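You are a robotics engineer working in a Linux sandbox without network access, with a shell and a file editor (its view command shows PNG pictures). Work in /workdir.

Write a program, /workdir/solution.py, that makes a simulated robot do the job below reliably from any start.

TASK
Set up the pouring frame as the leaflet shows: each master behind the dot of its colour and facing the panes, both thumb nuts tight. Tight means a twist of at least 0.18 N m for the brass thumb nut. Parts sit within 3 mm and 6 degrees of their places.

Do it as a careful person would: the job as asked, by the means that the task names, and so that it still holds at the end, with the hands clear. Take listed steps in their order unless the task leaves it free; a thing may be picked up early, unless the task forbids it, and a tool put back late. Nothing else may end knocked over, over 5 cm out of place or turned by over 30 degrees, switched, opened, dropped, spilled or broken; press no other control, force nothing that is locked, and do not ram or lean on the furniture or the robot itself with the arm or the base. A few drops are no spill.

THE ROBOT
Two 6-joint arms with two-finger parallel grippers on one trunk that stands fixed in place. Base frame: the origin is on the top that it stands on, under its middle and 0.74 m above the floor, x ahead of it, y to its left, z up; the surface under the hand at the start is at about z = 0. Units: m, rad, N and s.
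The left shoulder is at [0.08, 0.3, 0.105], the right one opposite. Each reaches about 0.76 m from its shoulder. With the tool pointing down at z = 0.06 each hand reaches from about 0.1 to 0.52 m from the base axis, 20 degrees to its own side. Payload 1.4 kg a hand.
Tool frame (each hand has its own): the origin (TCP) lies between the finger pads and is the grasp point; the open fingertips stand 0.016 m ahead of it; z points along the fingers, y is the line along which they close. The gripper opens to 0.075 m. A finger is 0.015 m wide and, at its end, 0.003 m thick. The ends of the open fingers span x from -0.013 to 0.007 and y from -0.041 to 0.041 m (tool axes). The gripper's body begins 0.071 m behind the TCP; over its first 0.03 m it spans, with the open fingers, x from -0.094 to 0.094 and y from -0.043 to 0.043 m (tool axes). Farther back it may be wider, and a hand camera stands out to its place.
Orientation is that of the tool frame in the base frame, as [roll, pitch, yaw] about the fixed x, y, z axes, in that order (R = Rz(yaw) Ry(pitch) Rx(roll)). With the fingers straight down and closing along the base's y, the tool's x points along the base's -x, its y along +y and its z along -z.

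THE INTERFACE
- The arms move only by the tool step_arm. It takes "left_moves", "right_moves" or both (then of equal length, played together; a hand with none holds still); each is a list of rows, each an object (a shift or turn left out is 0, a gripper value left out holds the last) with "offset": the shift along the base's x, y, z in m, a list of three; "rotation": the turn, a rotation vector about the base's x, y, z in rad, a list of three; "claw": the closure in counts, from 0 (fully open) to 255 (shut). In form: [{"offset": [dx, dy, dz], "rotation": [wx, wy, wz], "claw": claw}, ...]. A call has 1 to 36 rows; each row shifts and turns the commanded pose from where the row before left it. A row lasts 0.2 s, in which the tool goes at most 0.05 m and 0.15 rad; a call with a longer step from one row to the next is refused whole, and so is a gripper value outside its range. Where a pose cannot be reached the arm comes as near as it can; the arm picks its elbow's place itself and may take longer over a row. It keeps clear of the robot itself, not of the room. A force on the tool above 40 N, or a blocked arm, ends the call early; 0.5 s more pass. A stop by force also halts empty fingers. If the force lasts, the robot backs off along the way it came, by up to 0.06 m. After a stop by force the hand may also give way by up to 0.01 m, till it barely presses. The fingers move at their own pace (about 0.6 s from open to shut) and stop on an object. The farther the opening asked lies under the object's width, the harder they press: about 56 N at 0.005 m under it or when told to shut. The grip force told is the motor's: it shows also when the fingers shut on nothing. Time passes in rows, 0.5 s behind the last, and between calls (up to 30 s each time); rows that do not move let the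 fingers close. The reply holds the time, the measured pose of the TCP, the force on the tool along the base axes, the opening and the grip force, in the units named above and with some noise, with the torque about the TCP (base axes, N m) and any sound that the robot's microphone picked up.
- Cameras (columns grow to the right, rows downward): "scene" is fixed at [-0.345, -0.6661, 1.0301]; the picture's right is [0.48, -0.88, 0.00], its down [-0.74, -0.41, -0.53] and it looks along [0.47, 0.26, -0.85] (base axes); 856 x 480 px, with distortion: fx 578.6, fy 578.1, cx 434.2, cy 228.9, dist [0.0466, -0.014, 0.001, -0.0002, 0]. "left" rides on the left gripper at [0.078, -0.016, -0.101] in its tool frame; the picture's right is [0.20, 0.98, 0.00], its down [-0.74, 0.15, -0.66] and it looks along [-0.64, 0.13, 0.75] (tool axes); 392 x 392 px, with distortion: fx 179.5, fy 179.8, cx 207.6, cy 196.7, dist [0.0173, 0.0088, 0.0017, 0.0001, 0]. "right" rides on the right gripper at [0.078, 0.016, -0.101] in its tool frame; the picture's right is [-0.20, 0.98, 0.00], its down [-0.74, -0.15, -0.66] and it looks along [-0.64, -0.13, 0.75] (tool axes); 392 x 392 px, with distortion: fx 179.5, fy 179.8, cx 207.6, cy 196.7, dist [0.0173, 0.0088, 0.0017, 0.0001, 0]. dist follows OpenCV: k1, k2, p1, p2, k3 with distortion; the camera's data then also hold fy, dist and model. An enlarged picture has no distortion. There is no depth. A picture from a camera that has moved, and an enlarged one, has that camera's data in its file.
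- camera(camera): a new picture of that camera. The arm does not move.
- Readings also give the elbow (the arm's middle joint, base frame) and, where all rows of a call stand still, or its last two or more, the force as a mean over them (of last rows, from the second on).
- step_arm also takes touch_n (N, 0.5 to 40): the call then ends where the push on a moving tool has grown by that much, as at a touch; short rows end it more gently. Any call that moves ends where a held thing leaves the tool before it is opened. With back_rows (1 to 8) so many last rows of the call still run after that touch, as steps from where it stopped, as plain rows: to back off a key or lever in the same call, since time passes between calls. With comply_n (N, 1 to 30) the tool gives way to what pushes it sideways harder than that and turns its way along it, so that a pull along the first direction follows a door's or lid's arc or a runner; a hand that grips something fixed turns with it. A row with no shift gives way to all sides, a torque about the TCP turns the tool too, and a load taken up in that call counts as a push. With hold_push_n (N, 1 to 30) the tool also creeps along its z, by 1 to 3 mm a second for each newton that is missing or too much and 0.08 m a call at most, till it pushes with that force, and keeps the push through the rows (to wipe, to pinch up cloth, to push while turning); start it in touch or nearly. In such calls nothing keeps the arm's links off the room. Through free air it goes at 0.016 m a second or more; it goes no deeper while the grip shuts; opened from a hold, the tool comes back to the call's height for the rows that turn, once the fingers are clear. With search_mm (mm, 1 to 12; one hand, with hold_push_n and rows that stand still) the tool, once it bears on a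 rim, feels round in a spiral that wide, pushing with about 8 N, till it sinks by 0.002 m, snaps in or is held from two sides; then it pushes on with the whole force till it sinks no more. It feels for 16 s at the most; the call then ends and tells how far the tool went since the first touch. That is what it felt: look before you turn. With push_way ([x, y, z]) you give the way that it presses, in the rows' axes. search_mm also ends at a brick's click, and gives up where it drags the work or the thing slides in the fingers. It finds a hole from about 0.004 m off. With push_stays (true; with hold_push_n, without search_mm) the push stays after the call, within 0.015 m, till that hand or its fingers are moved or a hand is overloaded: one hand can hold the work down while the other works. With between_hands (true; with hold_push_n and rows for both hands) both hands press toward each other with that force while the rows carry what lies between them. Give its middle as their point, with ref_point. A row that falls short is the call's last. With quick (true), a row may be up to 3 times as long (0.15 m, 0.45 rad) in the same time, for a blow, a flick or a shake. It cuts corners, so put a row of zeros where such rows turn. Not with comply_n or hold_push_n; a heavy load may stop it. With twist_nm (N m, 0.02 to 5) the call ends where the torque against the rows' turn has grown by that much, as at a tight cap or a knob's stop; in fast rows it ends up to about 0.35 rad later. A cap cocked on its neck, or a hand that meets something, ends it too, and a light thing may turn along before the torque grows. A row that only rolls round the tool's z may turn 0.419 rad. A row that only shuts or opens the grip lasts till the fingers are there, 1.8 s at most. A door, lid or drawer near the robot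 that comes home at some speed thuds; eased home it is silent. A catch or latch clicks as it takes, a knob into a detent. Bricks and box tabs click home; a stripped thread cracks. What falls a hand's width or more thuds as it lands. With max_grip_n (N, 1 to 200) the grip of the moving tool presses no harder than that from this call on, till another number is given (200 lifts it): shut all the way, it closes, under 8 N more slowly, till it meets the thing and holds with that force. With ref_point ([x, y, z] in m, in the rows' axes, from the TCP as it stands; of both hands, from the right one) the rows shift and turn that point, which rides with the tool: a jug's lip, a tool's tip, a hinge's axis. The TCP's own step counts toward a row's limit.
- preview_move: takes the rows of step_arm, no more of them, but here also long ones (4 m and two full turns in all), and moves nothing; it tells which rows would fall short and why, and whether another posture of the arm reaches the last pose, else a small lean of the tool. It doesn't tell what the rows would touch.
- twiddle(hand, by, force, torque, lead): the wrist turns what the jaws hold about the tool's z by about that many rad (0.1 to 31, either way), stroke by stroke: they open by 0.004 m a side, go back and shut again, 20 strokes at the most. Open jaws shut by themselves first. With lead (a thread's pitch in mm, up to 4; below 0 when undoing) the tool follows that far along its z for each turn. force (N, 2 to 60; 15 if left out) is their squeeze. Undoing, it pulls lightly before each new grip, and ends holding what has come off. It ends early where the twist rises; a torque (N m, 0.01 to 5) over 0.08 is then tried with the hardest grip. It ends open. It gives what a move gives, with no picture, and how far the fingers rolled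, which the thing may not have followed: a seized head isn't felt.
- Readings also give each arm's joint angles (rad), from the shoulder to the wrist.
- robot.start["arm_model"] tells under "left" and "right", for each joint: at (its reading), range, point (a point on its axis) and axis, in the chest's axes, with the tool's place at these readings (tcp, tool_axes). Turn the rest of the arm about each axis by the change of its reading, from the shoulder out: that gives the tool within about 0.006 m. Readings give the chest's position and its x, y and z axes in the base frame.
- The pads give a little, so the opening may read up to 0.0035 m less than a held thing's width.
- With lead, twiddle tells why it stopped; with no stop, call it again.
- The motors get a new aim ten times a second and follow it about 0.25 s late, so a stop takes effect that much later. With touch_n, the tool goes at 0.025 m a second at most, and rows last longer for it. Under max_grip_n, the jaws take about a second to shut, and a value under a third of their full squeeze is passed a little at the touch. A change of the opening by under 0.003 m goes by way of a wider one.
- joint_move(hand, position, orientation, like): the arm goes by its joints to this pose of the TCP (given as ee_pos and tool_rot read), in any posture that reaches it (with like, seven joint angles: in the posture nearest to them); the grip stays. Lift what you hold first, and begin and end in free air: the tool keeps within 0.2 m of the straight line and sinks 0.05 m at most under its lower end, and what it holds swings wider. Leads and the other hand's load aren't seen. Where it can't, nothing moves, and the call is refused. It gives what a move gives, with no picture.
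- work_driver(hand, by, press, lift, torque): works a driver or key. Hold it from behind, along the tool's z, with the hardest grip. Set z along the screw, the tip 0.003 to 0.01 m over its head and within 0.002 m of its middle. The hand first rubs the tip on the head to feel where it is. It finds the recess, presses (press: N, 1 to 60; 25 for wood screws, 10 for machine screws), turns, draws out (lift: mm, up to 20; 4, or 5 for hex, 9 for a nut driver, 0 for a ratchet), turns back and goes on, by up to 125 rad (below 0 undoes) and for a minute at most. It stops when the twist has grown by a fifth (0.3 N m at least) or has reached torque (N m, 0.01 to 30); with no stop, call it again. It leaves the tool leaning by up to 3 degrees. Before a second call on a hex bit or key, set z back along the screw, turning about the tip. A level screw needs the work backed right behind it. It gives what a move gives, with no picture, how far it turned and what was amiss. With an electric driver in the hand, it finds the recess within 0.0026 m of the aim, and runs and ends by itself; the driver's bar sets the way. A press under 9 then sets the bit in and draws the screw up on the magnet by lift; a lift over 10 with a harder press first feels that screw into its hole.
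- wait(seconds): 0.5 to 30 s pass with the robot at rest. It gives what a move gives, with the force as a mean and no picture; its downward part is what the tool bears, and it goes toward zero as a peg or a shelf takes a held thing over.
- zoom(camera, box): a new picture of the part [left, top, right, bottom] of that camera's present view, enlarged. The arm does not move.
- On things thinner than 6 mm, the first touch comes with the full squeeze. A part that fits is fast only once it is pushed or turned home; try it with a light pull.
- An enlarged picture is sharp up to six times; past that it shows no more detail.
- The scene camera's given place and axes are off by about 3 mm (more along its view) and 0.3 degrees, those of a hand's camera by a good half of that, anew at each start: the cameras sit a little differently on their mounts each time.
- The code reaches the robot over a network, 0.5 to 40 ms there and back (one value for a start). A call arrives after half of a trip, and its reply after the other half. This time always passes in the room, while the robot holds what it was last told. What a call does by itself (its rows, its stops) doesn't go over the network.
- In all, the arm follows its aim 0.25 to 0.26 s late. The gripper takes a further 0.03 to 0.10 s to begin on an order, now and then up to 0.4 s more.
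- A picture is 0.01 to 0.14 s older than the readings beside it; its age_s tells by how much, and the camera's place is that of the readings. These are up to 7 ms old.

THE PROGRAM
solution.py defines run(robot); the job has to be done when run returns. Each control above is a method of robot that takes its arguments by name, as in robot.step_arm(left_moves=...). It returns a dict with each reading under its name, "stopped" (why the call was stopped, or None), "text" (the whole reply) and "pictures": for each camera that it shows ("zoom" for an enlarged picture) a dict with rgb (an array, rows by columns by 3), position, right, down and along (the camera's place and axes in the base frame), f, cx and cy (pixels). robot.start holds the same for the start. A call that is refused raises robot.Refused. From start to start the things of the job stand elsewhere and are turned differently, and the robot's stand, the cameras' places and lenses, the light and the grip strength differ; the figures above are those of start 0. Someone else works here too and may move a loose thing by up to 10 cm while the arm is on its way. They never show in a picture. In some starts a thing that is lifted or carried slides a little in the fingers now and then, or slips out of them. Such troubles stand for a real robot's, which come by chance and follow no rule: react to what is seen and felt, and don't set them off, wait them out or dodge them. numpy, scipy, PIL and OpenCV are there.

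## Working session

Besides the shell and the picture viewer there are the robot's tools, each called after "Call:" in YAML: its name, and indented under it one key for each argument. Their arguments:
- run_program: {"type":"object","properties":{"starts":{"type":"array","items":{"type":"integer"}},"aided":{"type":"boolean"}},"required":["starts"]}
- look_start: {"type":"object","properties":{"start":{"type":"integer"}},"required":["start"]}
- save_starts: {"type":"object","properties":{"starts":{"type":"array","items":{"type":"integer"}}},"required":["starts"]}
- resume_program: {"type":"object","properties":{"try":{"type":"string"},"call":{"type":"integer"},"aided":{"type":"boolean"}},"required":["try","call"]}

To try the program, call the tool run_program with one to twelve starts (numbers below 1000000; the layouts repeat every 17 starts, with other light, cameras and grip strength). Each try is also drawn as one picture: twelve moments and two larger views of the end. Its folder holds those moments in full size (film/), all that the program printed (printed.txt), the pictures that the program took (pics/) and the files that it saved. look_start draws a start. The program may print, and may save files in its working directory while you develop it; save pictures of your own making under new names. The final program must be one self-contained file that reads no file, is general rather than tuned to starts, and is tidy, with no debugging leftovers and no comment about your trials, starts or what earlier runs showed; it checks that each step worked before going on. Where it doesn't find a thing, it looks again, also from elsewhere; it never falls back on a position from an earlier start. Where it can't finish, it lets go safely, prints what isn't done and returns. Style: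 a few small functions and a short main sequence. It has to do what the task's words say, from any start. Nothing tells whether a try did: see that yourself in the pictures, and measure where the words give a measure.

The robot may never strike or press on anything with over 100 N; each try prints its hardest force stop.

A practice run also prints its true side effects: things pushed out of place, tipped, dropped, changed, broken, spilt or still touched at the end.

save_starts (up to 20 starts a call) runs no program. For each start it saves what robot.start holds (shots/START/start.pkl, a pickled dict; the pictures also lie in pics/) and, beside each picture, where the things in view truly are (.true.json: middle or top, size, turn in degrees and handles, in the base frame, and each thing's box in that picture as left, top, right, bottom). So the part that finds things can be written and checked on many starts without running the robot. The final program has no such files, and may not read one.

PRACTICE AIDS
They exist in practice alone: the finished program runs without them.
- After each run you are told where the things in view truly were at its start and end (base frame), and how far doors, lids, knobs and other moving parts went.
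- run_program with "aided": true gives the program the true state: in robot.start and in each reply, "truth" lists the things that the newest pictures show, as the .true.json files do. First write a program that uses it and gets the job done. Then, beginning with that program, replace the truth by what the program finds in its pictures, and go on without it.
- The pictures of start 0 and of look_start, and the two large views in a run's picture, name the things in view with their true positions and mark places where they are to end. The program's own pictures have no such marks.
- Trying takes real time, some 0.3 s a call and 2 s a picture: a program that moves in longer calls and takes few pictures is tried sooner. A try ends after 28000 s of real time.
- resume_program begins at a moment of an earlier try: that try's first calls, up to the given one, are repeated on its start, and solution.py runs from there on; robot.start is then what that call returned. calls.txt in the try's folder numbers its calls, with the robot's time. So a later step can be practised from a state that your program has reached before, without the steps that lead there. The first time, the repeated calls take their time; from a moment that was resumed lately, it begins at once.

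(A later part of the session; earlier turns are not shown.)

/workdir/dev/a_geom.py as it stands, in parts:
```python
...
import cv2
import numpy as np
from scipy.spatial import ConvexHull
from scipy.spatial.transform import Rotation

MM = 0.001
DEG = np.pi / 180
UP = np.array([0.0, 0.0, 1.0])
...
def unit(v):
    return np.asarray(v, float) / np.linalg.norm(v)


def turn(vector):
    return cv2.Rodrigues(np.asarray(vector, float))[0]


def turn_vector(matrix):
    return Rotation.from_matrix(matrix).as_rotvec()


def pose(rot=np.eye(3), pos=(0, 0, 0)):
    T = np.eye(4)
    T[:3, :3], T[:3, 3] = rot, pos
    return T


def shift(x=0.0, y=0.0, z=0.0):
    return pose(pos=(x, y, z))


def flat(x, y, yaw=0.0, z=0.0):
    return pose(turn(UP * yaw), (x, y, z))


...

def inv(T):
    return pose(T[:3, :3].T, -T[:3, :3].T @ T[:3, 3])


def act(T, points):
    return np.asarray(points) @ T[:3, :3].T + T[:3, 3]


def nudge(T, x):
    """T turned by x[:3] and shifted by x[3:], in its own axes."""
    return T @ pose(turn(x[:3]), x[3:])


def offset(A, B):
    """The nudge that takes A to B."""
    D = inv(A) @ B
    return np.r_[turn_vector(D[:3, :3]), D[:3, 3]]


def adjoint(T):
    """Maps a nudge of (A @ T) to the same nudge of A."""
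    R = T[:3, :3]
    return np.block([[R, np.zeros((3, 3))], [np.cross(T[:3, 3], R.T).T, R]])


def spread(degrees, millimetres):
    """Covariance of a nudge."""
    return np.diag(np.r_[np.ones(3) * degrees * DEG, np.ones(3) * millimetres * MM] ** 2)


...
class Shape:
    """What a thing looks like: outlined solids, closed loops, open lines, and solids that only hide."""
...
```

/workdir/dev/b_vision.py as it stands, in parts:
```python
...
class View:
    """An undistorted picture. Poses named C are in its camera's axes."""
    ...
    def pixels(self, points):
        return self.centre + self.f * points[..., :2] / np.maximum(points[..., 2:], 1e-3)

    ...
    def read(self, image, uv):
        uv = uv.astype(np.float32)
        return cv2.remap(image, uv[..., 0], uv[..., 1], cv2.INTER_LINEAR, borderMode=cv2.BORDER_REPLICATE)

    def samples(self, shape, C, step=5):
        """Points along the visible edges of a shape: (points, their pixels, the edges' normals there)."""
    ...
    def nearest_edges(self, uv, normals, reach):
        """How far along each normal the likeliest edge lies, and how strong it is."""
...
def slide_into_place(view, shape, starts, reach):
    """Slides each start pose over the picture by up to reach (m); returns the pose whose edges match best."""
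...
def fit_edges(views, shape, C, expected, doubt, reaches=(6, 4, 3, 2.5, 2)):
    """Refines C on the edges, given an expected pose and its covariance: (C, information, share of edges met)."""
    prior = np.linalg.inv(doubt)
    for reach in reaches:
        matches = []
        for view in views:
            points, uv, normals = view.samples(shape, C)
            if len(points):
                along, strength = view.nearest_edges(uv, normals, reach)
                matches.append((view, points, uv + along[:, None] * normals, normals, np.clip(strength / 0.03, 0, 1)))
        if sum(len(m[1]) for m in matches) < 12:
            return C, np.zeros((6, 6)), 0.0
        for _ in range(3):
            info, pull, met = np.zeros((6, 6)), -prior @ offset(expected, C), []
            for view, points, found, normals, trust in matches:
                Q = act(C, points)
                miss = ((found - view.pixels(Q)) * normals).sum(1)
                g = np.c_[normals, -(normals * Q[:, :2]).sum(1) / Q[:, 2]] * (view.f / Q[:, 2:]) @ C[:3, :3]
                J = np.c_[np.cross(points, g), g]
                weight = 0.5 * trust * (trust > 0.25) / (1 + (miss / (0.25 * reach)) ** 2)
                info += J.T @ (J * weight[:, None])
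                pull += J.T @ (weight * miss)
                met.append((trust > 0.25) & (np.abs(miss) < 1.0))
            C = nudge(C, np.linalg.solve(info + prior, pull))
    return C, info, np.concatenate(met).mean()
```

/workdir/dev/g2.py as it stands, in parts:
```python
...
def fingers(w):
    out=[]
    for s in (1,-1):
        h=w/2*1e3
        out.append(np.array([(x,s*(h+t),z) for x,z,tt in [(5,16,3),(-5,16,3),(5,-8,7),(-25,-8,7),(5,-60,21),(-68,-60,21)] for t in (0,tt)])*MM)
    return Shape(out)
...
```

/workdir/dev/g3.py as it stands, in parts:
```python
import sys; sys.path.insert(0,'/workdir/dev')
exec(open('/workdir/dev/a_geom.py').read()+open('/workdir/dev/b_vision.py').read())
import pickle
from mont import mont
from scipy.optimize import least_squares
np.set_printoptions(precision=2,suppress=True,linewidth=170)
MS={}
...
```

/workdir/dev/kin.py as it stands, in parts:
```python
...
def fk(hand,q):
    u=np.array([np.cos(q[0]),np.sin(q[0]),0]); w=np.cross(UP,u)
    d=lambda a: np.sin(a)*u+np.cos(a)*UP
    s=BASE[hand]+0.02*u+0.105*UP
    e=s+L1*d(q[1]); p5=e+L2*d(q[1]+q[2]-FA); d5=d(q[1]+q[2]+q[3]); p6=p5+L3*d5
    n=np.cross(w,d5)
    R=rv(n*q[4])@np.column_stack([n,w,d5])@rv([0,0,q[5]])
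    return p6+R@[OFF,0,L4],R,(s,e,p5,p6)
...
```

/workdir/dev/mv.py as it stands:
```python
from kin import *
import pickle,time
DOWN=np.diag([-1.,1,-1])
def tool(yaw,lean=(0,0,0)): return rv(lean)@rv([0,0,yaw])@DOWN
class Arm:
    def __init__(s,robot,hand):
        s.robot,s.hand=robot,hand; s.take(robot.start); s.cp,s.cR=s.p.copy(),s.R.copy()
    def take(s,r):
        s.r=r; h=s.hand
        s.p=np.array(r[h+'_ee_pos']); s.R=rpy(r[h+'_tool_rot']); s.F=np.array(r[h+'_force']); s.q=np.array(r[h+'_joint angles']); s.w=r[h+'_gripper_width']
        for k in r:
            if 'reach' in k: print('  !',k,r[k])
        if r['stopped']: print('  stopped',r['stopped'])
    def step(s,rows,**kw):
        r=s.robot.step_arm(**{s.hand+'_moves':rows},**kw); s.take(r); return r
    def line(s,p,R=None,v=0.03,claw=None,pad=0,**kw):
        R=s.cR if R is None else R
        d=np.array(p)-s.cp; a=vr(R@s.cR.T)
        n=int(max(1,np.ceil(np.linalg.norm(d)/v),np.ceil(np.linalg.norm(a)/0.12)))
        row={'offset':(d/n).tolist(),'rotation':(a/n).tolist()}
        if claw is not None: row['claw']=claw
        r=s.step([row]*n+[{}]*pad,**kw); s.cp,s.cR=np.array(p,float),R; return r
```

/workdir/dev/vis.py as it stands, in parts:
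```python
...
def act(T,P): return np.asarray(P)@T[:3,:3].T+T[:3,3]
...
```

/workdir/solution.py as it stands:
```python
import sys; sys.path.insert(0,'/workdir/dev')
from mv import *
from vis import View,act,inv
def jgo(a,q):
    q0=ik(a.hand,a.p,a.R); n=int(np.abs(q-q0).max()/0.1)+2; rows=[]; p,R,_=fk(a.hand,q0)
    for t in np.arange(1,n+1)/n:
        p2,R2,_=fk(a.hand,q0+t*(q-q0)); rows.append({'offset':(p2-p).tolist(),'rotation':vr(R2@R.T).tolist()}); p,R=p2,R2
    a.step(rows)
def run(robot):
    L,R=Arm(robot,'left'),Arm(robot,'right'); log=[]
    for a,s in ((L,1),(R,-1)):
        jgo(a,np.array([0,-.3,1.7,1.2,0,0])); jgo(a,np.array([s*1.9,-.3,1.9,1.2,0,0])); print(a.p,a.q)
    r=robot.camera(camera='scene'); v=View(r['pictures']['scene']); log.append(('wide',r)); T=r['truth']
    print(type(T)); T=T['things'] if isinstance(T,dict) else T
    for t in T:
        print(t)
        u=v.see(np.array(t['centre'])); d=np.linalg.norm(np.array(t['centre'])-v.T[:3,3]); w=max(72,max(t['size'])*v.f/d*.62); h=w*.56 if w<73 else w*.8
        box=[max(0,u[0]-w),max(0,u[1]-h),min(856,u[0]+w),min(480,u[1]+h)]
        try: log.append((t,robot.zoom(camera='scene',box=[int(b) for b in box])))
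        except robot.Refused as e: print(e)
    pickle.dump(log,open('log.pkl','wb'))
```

View /workdir/dev/v/a.jpg

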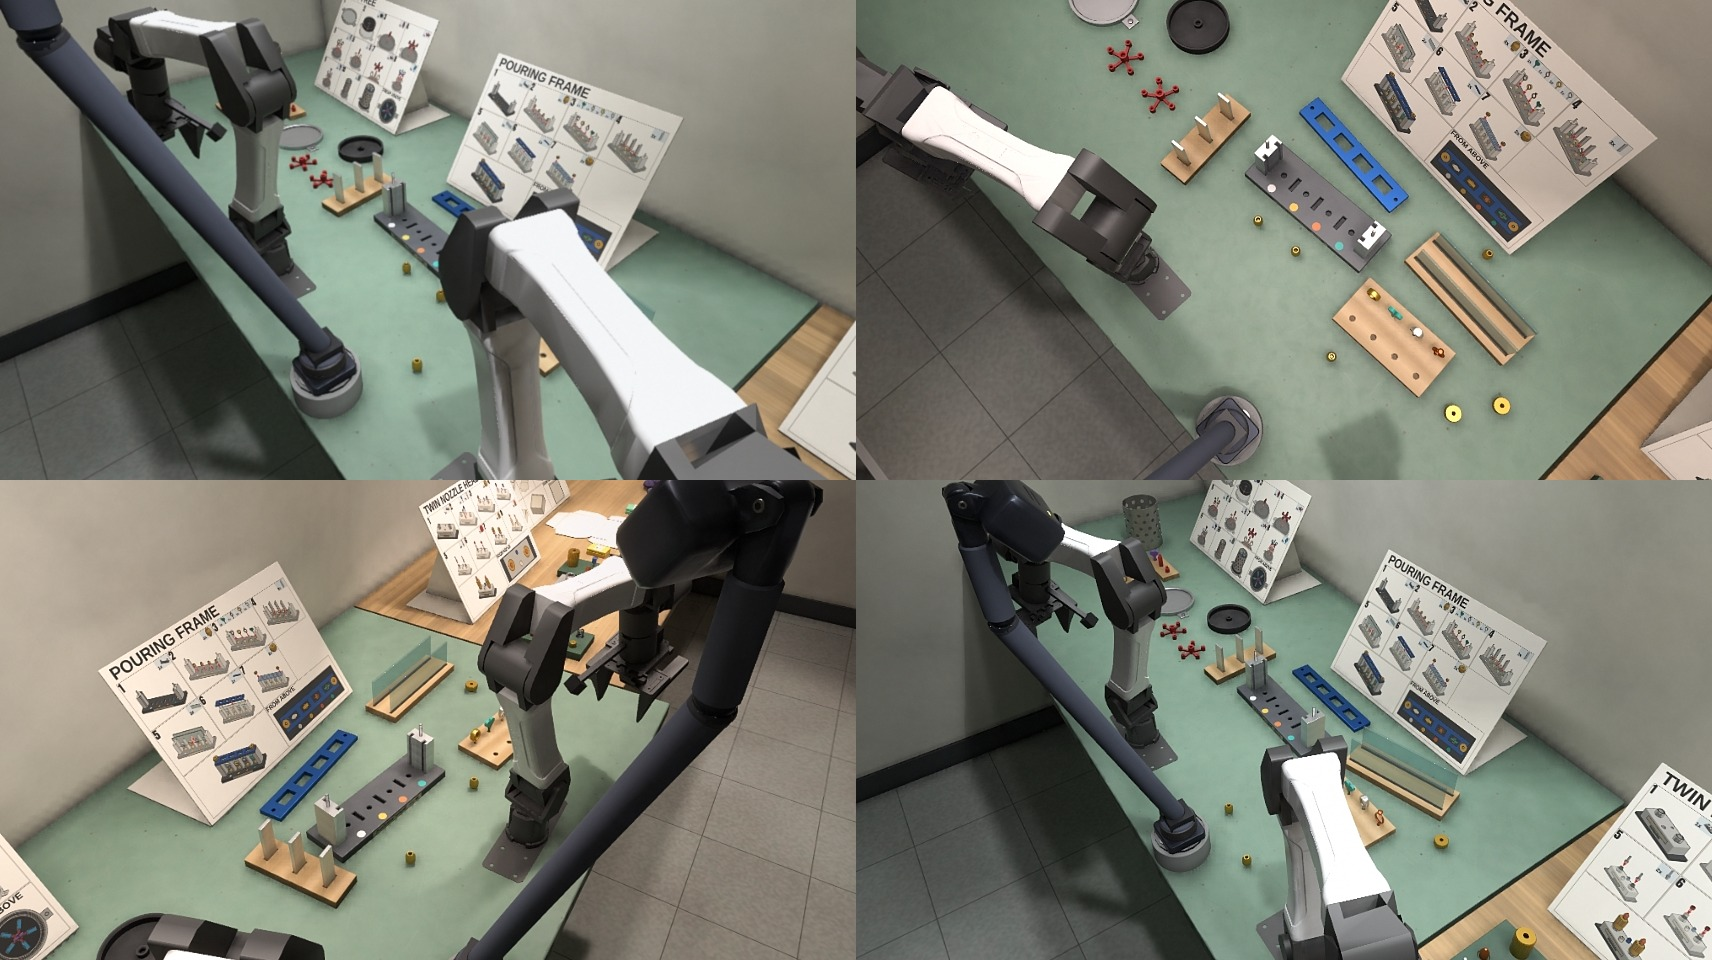

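```bash
cd /workdir; cat > dev/d_kin.py <<'E'


# ---------------------------------------------------------------- the arm's geometry, from its own base

BASES = {"left": np.array([0.06, 0.3, 0.0]), "right": np.array([0.06, -0.3, 0.0])}
UPPER_ARM, FOREARM, CRANK, WRIST, SHOULDER_OUT, SHOULDER_UP = 0.264, 0.2522, 0.2405, 0.074, 0.02, 0.105
PALM_TO_TCP = np.array([0.044, 0.0, 0.1661])
LOWEST = np.array([-2.583, -1.536, CRANK + 0.25, -1.536, -1.535, -2.059])
HIGHEST = np.array([2.583, 2.059, 3.054, 1.536, 1.535, 2.059])
MASSES = np.array([1.3, 1.0, 0.45, 0.35, 0.7])


def forward(q):
    """For joint angles (..., 6): the tool's pose, the places of four joints from the shoulder on, and their axes."""
    a = np.moveaxis(np.asarray(q, float), -1, 0)[..., None]
    out = np.concatenate([np.cos(a[0]), np.sin(a[0]), 0 * a[0]], -1)
    across = np.cross(UP, out)
    upper, fore, last = (np.sin(b) * out + np.cos(b) * UP for b in (a[1], a[1] + a[2] - CRANK, a[1] + a[2] + a[3]))
    places = np.cumsum([SHOULDER_OUT * out + SHOULDER_UP * UP, UPPER_ARM * upper, FOREARM * fore, WRIST * last], 0)
    normal = np.cross(across, last)
    z = np.cos(a[4]) * last - np.sin(a[4]) * across
    x = np.cos(a[5]) * normal + np.sin(a[5]) * np.cross(z, normal)
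    R = np.stack([x, np.cross(z, x), z], -1)
    return pose(R, places[3] + R @ PALM_TO_TCP), places, (across, across, across, normal)


def inverse(T):
    """Joint angles for tool poses; a pose out of reach gives a straight elbow."""
    R = T[..., :3, :3]
    palm = T[..., :3, 3] - R @ PALM_TO_TCP
    yaw = np.arctan2(palm[..., 1], palm[..., 0])
    c, s = np.cos(yaw)[..., None], np.sin(yaw)[..., None]
    out, across, up = c * R[..., 0, :] + s * R[..., 1, :], c * R[..., 1, :] - s * R[..., 0, :], R[..., 2, :]
    pitch = np.arctan2(out[..., 2], up[..., 2]) % (2 * np.pi)
    normal = np.cos(pitch)[..., None] * out - np.sin(pitch)[..., None] * up
    r = np.hypot(palm[..., 0], palm[..., 1]) - WRIST * np.sin(pitch) - SHOULDER_OUT
    h = palm[..., 2] - WRIST * np.cos(pitch) - SHOULDER_UP
    bend = np.arccos(np.clip((r * r + h * h - UPPER_ARM ** 2 - FOREARM ** 2) / (2 * UPPER_ARM * FOREARM), -1, 1))
    lift = np.arctan2(r, h) - np.arctan2(FOREARM * np.sin(bend), UPPER_ARM + FOREARM * np.cos(bend))
    return np.stack([yaw, lift, bend + CRANK, pitch - lift - bend - CRANK, -np.arcsin(np.clip(across[..., 2], -1, 1)),
                     np.arctan2(-normal[..., 1], normal[..., 0])], -1)


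def leeway(q):
    """How far the joints are from their nearest limit."""
    return np.minimum(q - LOWEST, HIGHEST - q).min(-1)


def gravity_torques(q):
    T, places, axes = forward(q)
    centres = [*(places[:-1] + places[1:]) / 2, places[3], T[..., :3, 3] + T[..., :3, :3] @ (-0.039, 0, -0.096)]
    levers = [sum(m * (c - place) for m, c in zip(MASSES[k:], centres[k:])) for k, place in enumerate(places)]
    return np.stack([9.81 * (np.cross(UP, lever) * axis).sum(-1) for lever, axis in zip(levers, axes)], -1)


class Calibration:
    """Where the tool truly is at given readings: joint offsets, flex under gravity, and a tilt and shift of the base."""

    USUAL = np.r_[np.zeros(6), np.array([0.05, 0.05, 0.3, 0.8, 0, -0.5]) * DEG, np.zeros(9)]
    SIZES = np.r_[np.array([2, 1, 1.5, 3, 2, 2, 0.03, 0.1, 0.2, 0.4, 0.3, 0.5]) * DEG, np.full(3, 8 * MM),
                  np.full(3, 0.2 * DEG), np.full(3, 0.5 * MM)]

    def __init__(self, base):
        self.base, self.sightings = base, []
        self.adopt(np.zeros(len(self.SIZES)))

    def adopt(self, x):
        self.x, e = x, self.USUAL + x * self.SIZES
        self.offsets, self.flex = e[:6], e[6:10]
        self.stand, self.hand = pose(turn([*e[10:12], 0]), self.base + e[12:15]), nudge(np.eye(4), e[15:])

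    def bend(self, q):
        return self.offsets + (self.flex * gravity_torques(q)) @ np.eye(6)[1:5]

    def tool(self, q):
        return self.stand @ forward(q + self.bend(q))[0] @ self.hand

    def joints(self, T):
        q = inverse(inv(self.stand) @ T @ inv(self.hand))
        return q - self.bend(q - self.bend(q))

    def learn(self, q, T, doubt):
        """Takes in that the tool was seen at T, with that covariance, while the joints read q."""
        self.sightings.append((q, T, np.linalg.cholesky(np.linalg.inv(doubt + spread(0.15, 0.7))).T))
        qs, Ts, weights = (np.array(column) for column in zip(*self.sightings))

        def misses(x):
            self.adopt(x)
            return np.r_[(weights @ offset(Ts, self.tool(qs))[..., None]).ravel(), x]

        self.adopt(least_squares(misses, self.x, loss="soft_l1", f_scale=2, max_nfev=8).x)
E
python3 - <<'E'
import re
s=open('/workdir/dev/a_geom.py').read()
s=s.replace('''from scipy.spatial import ConvexHull''','''from scipy.optimize import least_squares
from scipy.spatial import ConvexHull''')
s=s.replace('''    T = np.eye(4)
    T[:3, :3], T[:3, 3] = rot, pos
    return T''','''    T = np.tile(np.eye(4), np.broadcast_shapes(np.shape(rot)[:-2], np.shape(pos)[:-1]) + (1, 1))
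    T[..., :3, :3], T[..., :3, 3] = rot, pos
    return T''')
s=s.replace('''    return pose(T[:3, :3].T, -T[:3, :3].T @ T[:3, 3])''','''    return np.linalg.inv(T)''')
s=s.replace('''    return np.asarray(points) @ T[:3, :3].T + T[:3, 3]''','''    return np.asarray(points) @ np.swapaxes(T[..., :3, :3], -1, -2) + (T[:, None, :3, 3] if T.ndim > 2 else T[:3, 3])''')
s=s.replace('''    return np.r_[turn_vector(D[:3, :3]), D[:3, 3]]''','''    return np.concatenate([turn_vector(D[..., :3, :3]), D[..., :3, 3]], -1)''')
s=s.replace('''def inv(T):
    return np.linalg.inv(T)


''','').replace('import numpy as np\n','import numpy as np\nfrom numpy.linalg import inv, norm\n')
s=s.replace('np.linalg.norm','norm')
open('/workdir/dev/a_geom.py','w').write(s)
for f in ('b_vision','d_kin'):
    s=open(f'/workdir/dev/{f}.py').read().replace('np.linalg.norm','norm').replace('np.linalg.inv','inv'); open(f'/workdir/dev/{f}.py','w').write(s)
E
cat > dev/t_kin.py <<'E'
import sys,time; sys.path.insert(0,'/workdir/dev')
import kin
exec(''.join(open(f'/workdir/dev/{f}.py').read() for f in ('a_geom','b_vision','d_kin')))
q=np.array([[.3,.4,1.4,1.2,.3,-.7],[-1,.2,1.6,1.,-.3,1.7]])
T=forward(q)[0]; p,R,_=kin.fk('left',q[1]); print(T[1,:3,3]+BASES['left']-p,abs(T[1,:3,:3]-R).max(),abs(inverse(T)-q).max(),inverse(T[0]).shape,gravity_torques(q))
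c=Calibration(BASES['left']); c.adopt(np.random.randn(21)); print(abs(c.joints(c.tool(q))-q).max())
t=time.time()
for i in range(100): c.tool(q[0])
print((time.time()-t)*10,'ms')
np.set_printoptions(precision=3,suppress=True)
for q in ([0,-.1,1.45,1.2,0,0],[0,-.4,1.6,1.3,0,0],[0,-.6,1.9,1.3,0,0],[0,-.6,1.6,1.35,0,0],[0,0,1.2,1.2,0,0],[0,-.3,1.9,1.2,0,0],[0,-.9,2.3,1.3,0,0]): T,P,_=forward(q); print(q,T[:3,3],np.degrees(np.pi-sum(q[1:4])).round(),P[1],P[2])
E
python3 dev/t_kin.py
```

```text
[0.00000000e+00 1.38777878e-17 0.00000000e+00] 2.220446049250313e-16 4.440892098500626e-16 (6,) [[ 8.29331581  5.11644253  0.16859424 -0.16175273]
 [ 7.03349889  5.41275529  0.46490699  0.16468597]]
2.505488863047134e-07
1.2114906311035156 ms
[0, -0.1, 1.45, 1.2, 0, 0] [0.317 0.    0.256] 34.0 [-0.006  0.     0.368] [0.219 0.    0.48 ]
[0, -0.4, 1.6, 1.3, 0, 0] [0.232 0.    0.274] 37.0 [-0.083  0.     0.348] [0.124 0.    0.493]
[0, -0.6, 1.9, 1.3, 0, 0] [0.177 0.    0.218] 31.0 [-0.129  0.     0.323] [0.091 0.    0.446]
[0, -0.6, 1.6, 1.35, 0, 0] [0.184 0.    0.306] 45.0 [-0.129  0.     0.323] [0.045 0.    0.506]
[0, 0, 1.2, 1.2, 0, 0] [0.356 0.    0.307] 42.0 [0.02  0.    0.369] [0.227 0.    0.514]
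[0, -0.3, 1.9, 1.2, 0, 0] [0.228 0.    0.169] 20.0 [-0.058  0.     0.357] [0.189 0.    0.41 ]
[0, -0.9, 2.3, 1.3, 0, 0] [0.107 0.    0.134] 25.0 [-0.187  0.     0.269] [0.044 0.    0.37 ]
```

```bash
cd /workdir; cat > dev/e_arm.py <<'E'


# ---------------------------------------------------------------- cameras and arms

MOUNTS = {"left": pose(turn([-0.59938, -0.48795, 1.30454]), (0.07772, -0.016, -0.10148)),
          "right": pose(turn([-0.51501, -0.63291, 1.69051]), (0.07733, 0.01608, -0.1011))}
FULLY_OPEN = 0.075


class Camera:
    """The fixed camera."""

    doubt = spread(0.3, 3)

    def __init__(self, robot, name):
        self.robot, self.name, self.wide = robot, name, View(robot.start["pictures"][name])

    @property
    def pose(self):
        return self.wide.T

    eye = pose

    def screens(self):
        return []

    def view(self, points=None, margin=0.0):
        """A new picture, enlarged round the points (base frame); None where they are out of sight."""
        size = np.array(self.wide.rgb.shape[1::-1])
        low, high = np.zeros(2), size
        if points is not None:
            points = act(inv(self.eye), points)
            uv, scale = self.wide.pixels(points), self.wide.f / np.median(norm(points, axis=1))
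            low, high = np.maximum(uv.min(0) - margin * scale, 0), np.minimum(uv.max(0) + margin * scale, size)
            if (high - low).min() < 4:
                return None
            half = np.minimum(np.maximum(high - low, size * max(1 / 6, scale * MM / 4)), size) / 2
            middle = np.clip((low + high) / 2, half, size - half)
            low, high = middle - half, middle + half
        reply = self.robot.zoom(camera=self.name, box=[int(round(v)) for v in (*low, *high)])
        return View(reply["pictures"]["zoom"])


class Arm(Camera):
    """One arm with its hand camera. Its pose is the tool's true pose, as far as that is known."""

    def __init__(self, robot, name):
        super().__init__(robot, name)
        self.truth, self.mount, self.load = Calibration(BASES[name]), MOUNTS[name], None
        self.note(robot.start)
        self.aim = self.read

    @property
    def pose(self):
        return self.truth.tool(self.q)

    @property
    def eye(self):
        return self.pose @ self.mount

    @property
    def doubt(self):
        count = len(self.truth.sightings)
        return spread(4, 15) if count == 0 else spread(1.5, 8) if count < 4 else spread(0.4, 3)

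    def screens(self):
        return [(FINGER, self.pose @ np.diag([1, s, 1, 1]) @ shift(y=self.width / 2)) for s in (1, -1)]

    def note(self, reply):
        turned = Rotation.from_euler("xyz", reply[self.name + "_tool_rot"]).as_matrix()
        self.read = pose(turned, reply[self.name + "_ee_pos"] - BASES[self.name])
        self.q, self.width, self.reply = inverse(self.read), reply[self.name + "_gripper_width"], reply

    def send(self, rows, **options):
        """Plays the rows; False where a call ended early."""
        for k in range(0, len(rows), 36):
            self.note(self.robot.step_arm(**{self.name + "_moves": rows[k:k + 36]}, **options))
            if self.reply["stopped"] or any("out of reach" in key for key in self.reply):
                self.aim = self.read
                return False
        return True

    def follow(self, path, pace=0.04, trust=1.0, **options):
        """Goes through the joint angles, in straight lines; trust is the share of the last miss to make up for."""
        poses = [nudge(self.aim, trust * offset(self.aim, self.read)), *forward(np.atleast_2d(path))[0]]
        steps = offset(np.array(poses[:-1]), np.array(poses[1:]))
        lengths = np.maximum(norm(steps[:, :3], axis=1) / (2.6 * pace), norm(steps[:, 3:], axis=1) / pace) + 1e-6
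        ends = np.r_[0, np.cumsum(lengths)]
        t = np.linspace(0, 1, int(ends[-1] * 1.25) + 2)
        marks = np.interp(t - 0.25 * np.sin(2 * np.pi * t) / (2 * np.pi), ends / ends[-1], np.arange(len(ends)))
        legs = np.minimum(marks.astype(int), len(steps) - 1)
        stops = [nudge(poses[k], (m - k) * steps[k]) for m, k in zip(marks, legs)]
        self.aim = stops[-1]
        return self.send([{"offset": (B - A)[:3, 3].tolist(), "rotation": turn_vector(B[:3, :3] @ A[:3, :3].T).tolist()}
                          for A, B in zip(stops, stops[1:])], **options)

    def glide(self, T, pace=0.02, trust=0.6, **options):
        return self.follow(self.truth.joints(T), pace, trust, **options)

    def settle(self, T, tolerance=1 * MM):
        """Goes straight to T and corrects until the tool is there."""
        for _ in range(6):
            self.glide(T, trust=0.6 if norm(offset(self.aim, self.read)[3:]) < 3 * MM else 1.0)
            miss = offset(T, self.pose)
            if norm(miss[3:]) < tolerance and norm(miss[:3]) < tolerance * 8:
                break
        return norm(miss[3:]) < tolerance + 2 * MM

    def set_jaws(self, width, **options):
        self.send([{"claw": int(round(255 * np.clip(1 - width / FULLY_OPEN, 0, 1)))}], **options)
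E
cat > dev/c_shapes.py <<'E'


FINGER = Shape(covers=[np.vstack([box((x, 6.2), (0, t), [z]) for x, t, z in rows]) for rows in (
    [(-6.4, 2.6, 14.5), (-29.3, 7.4, -12.1), (-38.4, 11.8, -22.6)],
    [(-38.4, 11.8, -22.6), (-64, 20, -41), (-93, 25, -51), (-93, 28, -62)])])
FINGER_EDGE = np.array([(6.15, 52.71, -30.84), (6.19, 44.89, -12.12), (6.24, 40.06, 14.46), (6.24, 37.5, 14.46),
                        (-6.44, 37.5, 14.18), (-38.41, 38.88, -22.59)]) * MM
OPEN_FINGERS = Shape(lines=[FINGER_EDGE, FINGER_EDGE * [1, -1, 1]])
E
cat > dev/f_sight.py <<'E'


# ---------------------------------------------------------------- looking

class Thing:
    """Its seat is its pose on its holder (a thing or an arm), or on the table where it has none."""

    def __init__(self, name, shape):
        self.name, self.shape = name, shape
        self.holder = self.seat = self.anchor = None

    @property
    def pose(self):
        return self.seat if self.holder is None else self.holder.pose @ self.seat

    def put(self, T, holder=None):
        self.holder, self.seat = holder, T if holder is None else inv(holder.pose) @ T


def seen_from(A, B, doubt):
    """A covariance of the pose A as one of the pose B, where both are one body."""
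    J = adjoint(inv(B) @ A)
    return J @ doubt @ J.T


def match(camera, shape, guess, doubt, reach=0.0, others=(), turns=(np.zeros(3),), views=None):
    """Fits a shape near a guessed pose in a new picture: (pose, information, share of its edges met)."""
    eye = camera.eye
    views = [v for v in views or [camera.view(act(guess, shape.points), reach + 4 * MM)] if v]
    if not views:
        return guess, np.zeros((6, 6)), 0.0
    screens = camera.screens() + [(t.shape, t.pose) for t in others]
    for view in views:
        view.screens = [(s, inv(eye) @ T, 1 * MM) for s, T in screens]
    C = expected = inv(eye) @ guess
    if reach:
        middle = shift(*shape.middle)
        C = slide_into_place(views[0], shape, [C @ middle @ pose(turn(t)) @ inv(middle) for t in turns], reach)
    C, info, met = fit_edges(views, shape, C, expected, doubt)
    return eye @ C, info, met


def find_mount(arm, views):
    """Finds how the camera sits on the hand from the outline of the open fingers."""
    C = inv(MOUNTS[arm.name])
    C, _, met = fit_edges(views, OPEN_FINGERS, slide_into_place(views[0], OPEN_FINGERS, [C], 5 * MM), C,
                          seen_from(inv(C), np.eye(4), spread(0.15, 1.7)))
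    if met > 0.5:
        arm.mount = inv(C)
    return met


def sight(arm, thing, others=()):
    """Measures where a thing on the table is from this hand; a landmark also teaches the arm its errors."""
    doubt = seen_from(arm.pose, thing.anchor, arm.doubt)
    sizes = np.sqrt(np.diag(doubt))
    turns = [UP * a * sizes[2] for a in ((0,) if sizes[2] < DEG else (-1.5, -0.75, 0, 0.75, 1.5))]
    T, info, met = match(arm, thing.shape, thing.anchor, doubt, 2.5 * sizes[3:].max(), others, turns)
    if met > 0.5:
        C = inv(arm.eye) @ T
        tool = thing.anchor @ inv(C) @ inv(arm.mount)
        unsure = inv(info + inv(spread(20, 100))) + spread((0, 0, 0.15), (1, 1, 0))
        arm.truth.learn(arm.q, tool, seen_from(thing.anchor, tool, unsure))
        thing.put(arm.eye @ C)
    return met
E
cat > dev/build.py <<'E'
import sys,glob
def src(files): return ''.join(open(f'/workdir/dev/{f}.py').read() for f in files)
ALL=[f.split('/')[-1][:-3] for f in sorted(glob.glob('/workdir/dev/[a-m]_*.py'))]
if __name__=='__main__':
    open('/workdir/solution.py','w').write(src(ALL+sys.argv[1:]))
E
cat > dev/z_util.py <<'E'


import pickle, time, os
np.set_printoptions(precision=2, suppress=True, linewidth=200)
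LOG = open('log.txt', 'w')
def log(*a): print(*a, file=LOG, flush=True)
def dm(x): return np.r_[x[:3] / DEG, x[3:] / MM]
def overlay(view, shape, C, scale=1):
    im = cv2.resize(np.ascontiguousarray(view.rgb[:, :, ::-1]), None, fx=scale, fy=scale, interpolation=cv2.INTER_CUBIC)
    p, uv, n = view.samples(shape, C)
    if len(p):
        a, s = view.nearest_edges(uv, n, 3)
        for u, ok in zip(uv, (abs(a) < 1.2) & (s > 0.0075)):
            cv2.circle(im, tuple(((u + .5) * scale * 4 - 2).round().astype(int)), 3, (0, 255, 0) if ok else (0, 0, 255), -1, cv2.LINE_AA, 2)
    return im
def truth_pose(t, turn_=90):
    return flat(t['centre'][0], t['centre'][1], np.radians(t['yaw'] + turn_), t['foot_top_z'][0])
def jpath(a, b):
    return np.linspace(a, b, int(np.abs(a - b).max() / 0.05) + 2)[1:]
E
cat > dev/x1.py <<'E'

def viewpoints(arm, point, count, near=0.42, zmin=0.2):
    rng = np.random.default_rng(0)
    bearing = np.arctan2(*(point - BASES[arm.name])[1::-1])
    q = rng.uniform([bearing - .6, -.4, 1, .7, -.5, -1.6], [bearing + .6, .8, 1.9, 1.4, .5, 1.6], (3000, 6))
    T = arm.truth.tool(q); p = act(inv(T @ arm.mount), point[None])[:, 0]
    low = act(T, box((-94, 94), (-50, 50), (-90,)))
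    ok = (T[:, 2, 3] > zmin) & (low[..., 2].min(1) > zmin) & (T[:, 0, 3] < .42) & (T[:, 0, 3] > .2) & (norm(p, axis=1) < near) & (p[:, 2] > .85 * norm(p, axis=1)) & (leeway(q) > .15) & (low[...,0].max(1)<.48)
    q = q[ok]; chosen = [q[norm(p[ok], axis=1).argmin()]]
    while len(chosen) < count:
        chosen.append(q[norm((q[:, None] - chosen) * [2, 2, 2, 2, 1.5, .7], axis=2).min(1).argmax()])
    return sorted(chosen, key=lambda q: q[5])

def run(robot):
    arms = [Arm(robot, n) for n in ('left', 'right')]; scene = Camera(robot, 'scene'); saved = []
    tr = {}
    for t in robot.start['truth']: tr.setdefault(t['name'], []).append(t)
    HIGH = np.array([0, -.1, 1.45, 1.2, 0, 0]); PARK = np.array([1.9, -.3, 1.8, 1.2, 0, 0])
    for a, s in zip(arms, (1, -1)):
        a.follow(jpath(a.q, HIGH)); log('miss', dm(offset(a.aim, a.read)))
        views = [a.view(act(a.pose, OPEN_FINGERS.points), 8 * MM)]
        a.follow(jpath(a.q, PARK * [s, 1, 1, 1, 1, 1])); log('miss', dm(offset(a.aim, a.read)))
        views.append(a.view(act(a.pose, OPEN_FINGERS.points), 8 * MM))
        for vs in ([views[0]], [views[1]], views):
            log('mount', find_mount(a, vs), dm(offset(MOUNTS[a.name], a.mount)))
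        cv2.imwrite(f'mount_{a.name}.jpg', overlay(views[0], OPEN_FINGERS, inv(a.mount), 2))
    frame = Thing('frame', FRAME); g = truth_pose(tr['pouring frame'][0])
    T, info, met = match(scene, FRAME, g, seen_from(scene.pose, g, scene.doubt) + spread((0, 0, 1), (3, 3, 0)), 12 * MM)
    log('scene frame', met, dm(offset(g, T)))
    T, info, met = match(scene, FRAME, g, spread((.3, .3, 2), (5, 5, 2)), 12 * MM)
    log('scene frame', met, dm(offset(g, T)))
    frame.anchor = g
    for a, s in zip(arms, (1, -1)):
        qs = viewpoints(a, g[:3, 3] + UP * .03, 8)
        a.follow(jpath(a.q, np.r_[qs[0][0], HIGH[1:]]))
        for q in qs:
            a.follow(jpath(a.q, q)); miss = dm(offset(a.aim, a.read)); before = a.pose; t0 = time.process_time()
            met = sight(a, frame)
            log(a.name, a.q, 'miss', miss, 'met %.2f' % met, 'jump', dm(offset(before, a.pose)), 'rest', dm(offset(g, frame.pose)) if met > .5 else None, '%.1fs' % (time.process_time() - t0))
        log(a.truth.x)
        names = ['aluminium divider', 'blue top plate'] if s > 0 else ['gold band master', 'teal heart master', 'silver signet master', 'copper stone master', 'brass thumb nut', 'brass sprue former', 'clear pane']
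        for name in names:
            if name not in tr: continue
            t = tr[name][0 if name != 'aluminium divider' else 1]; c = np.array(t['centre']); big = max(t['size']) > .06
            for k, q in enumerate(viewpoints(a, c, 4, .3, .13)):
                a.follow(np.r_[jpath(a.q, (a.q + q) / 2 - [0, .15, .1, 0, 0, 0]), jpath((a.q + q) / 2 - [0, .15, .1, 0, 0, 0], q)]); a.follow(q)
                v = a.view(c + box((-1, 1), (-1, 1), (-1, 1)) * (90 if big else 22)); saved.append((t, k, v.rgb, v.f, v.centre, a.eye, a.screens()[0][1], a.screens()[1][1]))
                if 'teal' in name:
                    v = a.view(c + box((-1, 1), (-1, 1), (-1, 1)) * 100); saved.append((dict(t, name='mboard'), k, v.rgb, v.f, v.centre, a.eye, a.screens()[0][1], a.screens()[1][1]))
        a.follow(np.r_[jpath(a.q, np.r_[a.q[0], HIGH[1:]]), jpath(np.r_[a.q[0], HIGH[1:]], PARK * [s, 1, 1, 1, 1, 1])])
    pickle.dump((saved, tr), open('views.pkl', 'wb'))
E
sed -i 's/^    eye = pose$/    @property\n    def eye(self):\n        return self.pose/' dev/e_arm.py
python3 dev/build.py z_util x1; python3 -c "
import os; os.chdir('/tmp'); exec(open('/workdir/solution.py').read())
import pickle
class R: start=pickle.load(open('/workdir/shots/6/start.pkl','rb'))
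a=Arm(R,'right'); print(a.q); print(np.array(viewpoints(a,np.array([.312,.089,.03]),8)))
print(np.array(viewpoints(a,np.array([.33,-.2,.03]),4,.3,.13)))
"
```

```text
[ 0.01  0.46  1.28  1.43 -0.01  0.01]
[[ 1.15  0.47  1.07  1.13  0.22 -1.6 ]
 [ 0.53 -0.05  1.59  0.94 -0.33 -1.49]
 [ 1.22 -0.39  1.87  1.24  0.31 -1.3 ]
 [ 0.94  0.12  1.56  0.99  0.36 -1.13]
 [ 0.67  0.01  1.29  1.38 -0.5   0.44]
 [ 1.09 -0.09  1.57  1.27  0.24  0.85]
 [ 0.87 -0.39  1.81  0.79 -0.2   1.31]
 [ 1.02  0.37  1.09  1.15 -0.21  1.56]]
[[ 0.91 -0.12  1.75  1.27  0.38 -1.2 ]
 [ 0.28  0.24  1.52  1.31 -0.15  0.19]
 [-0.12 -0.3   1.84  1.36 -0.27  0.49]
 [ 0.6  -0.33  1.84  1.31  0.41  1.21]]
```

```bash
cd /workdir; sed -i 's/4, .3, .13)/4, .3, .145)/' dev/x1.py; python3 dev/build.py z_util x1
```

```text
(no output)
```

Call:
run_program:
  starts: [6,8]
  aided: true

```text
start 6: the program crashed; ended at 257 s after 141 calls; force stops 0; side effects: none; picture: runs/010_start6/film.png
truly, at the start (base frame, m): pouring frame middle [0.312, 0.089, 0.056], turned -87.0 degrees; brass sprue former middle [0.14, -0.232, 0.011], turned -148.0 degrees; silver signet master middle [0.333, -0.224, 0.026], turned -88.0 degrees; brass sprue former middle [0.395, 0.052, 0.011], turned 115.0 degrees; gold band master middle [0.329, -0.136, 0.025], turned -88.0 degrees; brass sprue former middle [0.207, -0.063, 0.011], turned -109.0 degrees; copper stone master middle [0.335, -0.268, 0.029], turned -88.0 degrees; brass sprue former middle [0.12, -0.137, 0.011], turned -31.0 degrees; teal heart master middle [0.331, -0.18, 0.025], turned -88.0 degrees; aluminium divider middle [0.279, 0.283, 0.044], turned 5.0 degrees; aluminium divider middle [0.334, 0.288, 0.044], turned 5.0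 degrees; aluminium divider middle [0.388, 0.293, 0.044], turned 5.0 degrees; clear pane middle [0.428, -0.221, 0.04], turned -85.0 degrees; clear pane middle [0.469, -0.218, 0.04], turned -85.0 degrees; blue top plate middle [0.447, 0.07, 0.005], turned -90.0 degrees; brass thumb nut middle [0.269, -0.33, 0.008], turned -117.0 degrees
truly, at the end (base frame, m): pouring frame middle [0.312, 0.089, 0.056], turned -87.0 degrees; brass sprue former middle [0.14, -0.232, 0.011], turned -148.0 degrees; silver signet master middle [0.333, -0.224, 0.026], turned -88.0 degrees; brass sprue former middle [0.395, 0.052, 0.011], turned 115.0 degrees; gold band master middle [0.329, -0.136, 0.025], turned -88.0 degrees; brass sprue former middle [0.207, -0.063, 0.011], turned -109.0 degrees; copper stone master middle [0.335, -0.268, 0.029], turned -88.0 degrees; brass sprue former middle [0.12, -0.137, 0.011], turned -31.0 degrees; teal heart master middle [0.331, -0.18, 0.025], turned -88.0 degrees; aluminium divider middle [0.279, 0.283, 0.044], turned 5.0 degrees; aluminium divider middle [0.334, 0.288, 0.044], turned 5.0 degrees; aluminium divider middle [0.388, 0.293, 0.044], turned 5.0 degrees; clear pane middle [0.428, -0.221, 0.04], turned -85.0 degrees; clear pane middle [0.469, -0.218, 0.04], turned -85.0 degrees; blue top plate middle [0.447, 0.07, 0.005], turned -90.0 degrees; brass thumb nut middle [0.269, -0.33, 0.008], turned -117.0 degrees
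Traceback (most recent call last):
  File "solution.py", line 629, in run
    for k, q in enumerate(viewpoints(a, c, 4, .3, .145)):
                          ~~~~~~~~~~^^^^^^^^^^^^^^^^^^^
  File "solution.py", line 593, in viewpoints
    q = q[ok]; chosen = [q[norm(p[ok], axis=1).argmin()]]
                           ~~~~~~~~~~~~~~~~~~~~~~~~~~^^
ValueError: attempt to get argmin of an empty sequence

start 8: the program ran to its end; ended at 308 s after 167 calls; force stops 0; side effects: none; picture: runs/010_start8/film.png
truly, at the start (base frame, m): pouring frame middle [0.322, 0.177, 0.056], turned -92.0 degrees; brass sprue former middle [0.122, -0.054, 0.011], turned -81.0 degrees; silver signet master middle [0.331, -0.119, 0.026], turned -90.0 degrees; brass sprue former middle [0.398, 0.066, 0.011], turned 82.0 degrees; gold band master middle [0.331, -0.031, 0.025], turned -90.0 degrees; brass sprue former middle [0.242, 0.134, 0.011], turned 8.0 degrees; copper stone master middle [0.331, -0.163, 0.029], turned -90.0 degrees; brass sprue former middle [0.244, 0.038, 0.011], turned 54.0 degrees; teal heart master middle [0.331, -0.075, 0.025], turned -90.0 degrees; aluminium divider middle [0.26, 0.393, 0.044], turned 8.0 degrees; aluminium divider middle [0.314, 0.401, 0.044], turned 8.0 degrees; aluminium divider middle [0.369, 0.408, 0.044], turned 8.0 degrees; clear pane middle [0.398, -0.135, 0.04], turned -94.0 degrees; clear pane middle [0.44, -0.138, 0.04], turned -94.0 degrees; blue top plate middle [0.447, 0.17, 0.005], turned -90.0 degrees; brass thumb nut middle [0.282, -0.282, 0.008], turned -106.0 degrees
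truly, at the end (base frame, m): pouring frame middle [0.322, 0.177, 0.056], turned -92.0 degrees; brass sprue former middle [0.122, -0.054, 0.011], turned -81.0 degrees; silver signet master middle [0.331, -0.119, 0.026], turned -90.0 degrees; gold band master middle [0.331, -0.031, 0.025], turned -90.0 degrees; brass sprue former middle [0.242, 0.134, 0.011], turned 8.0 degrees; copper stone master middle [0.331, -0.163, 0.029], turned -90.0 degrees; brass sprue former middle [0.244, 0.038, 0.011], turned 54.0 degrees; teal heart master middle [0.331, -0.075, 0.025], turned -90.0 degrees; aluminium divider middle [0.26, 0.393, 0.044], turned 8.0 degrees; aluminium divider middle [0.314, 0.401, 0.044], turned 8.0 degrees; aluminium divider middle [0.369, 0.408, 0.044], turned 8.0 degrees; clear pane middle [0.398, -0.135, 0.04], turned -94.0 degrees; clear pane middle [0.44, -0.138, 0.04], turned -94.0 degrees; blue top plate middle [0.447, 0.17, 0.005], turned -90.0 degrees; brass thumb nut middle [0.282, -0.282, 0.008], turned -106.0 degrees; brass thumb nut middle [0.223, -0.191, 0.008], turned -100.0 degrees
```

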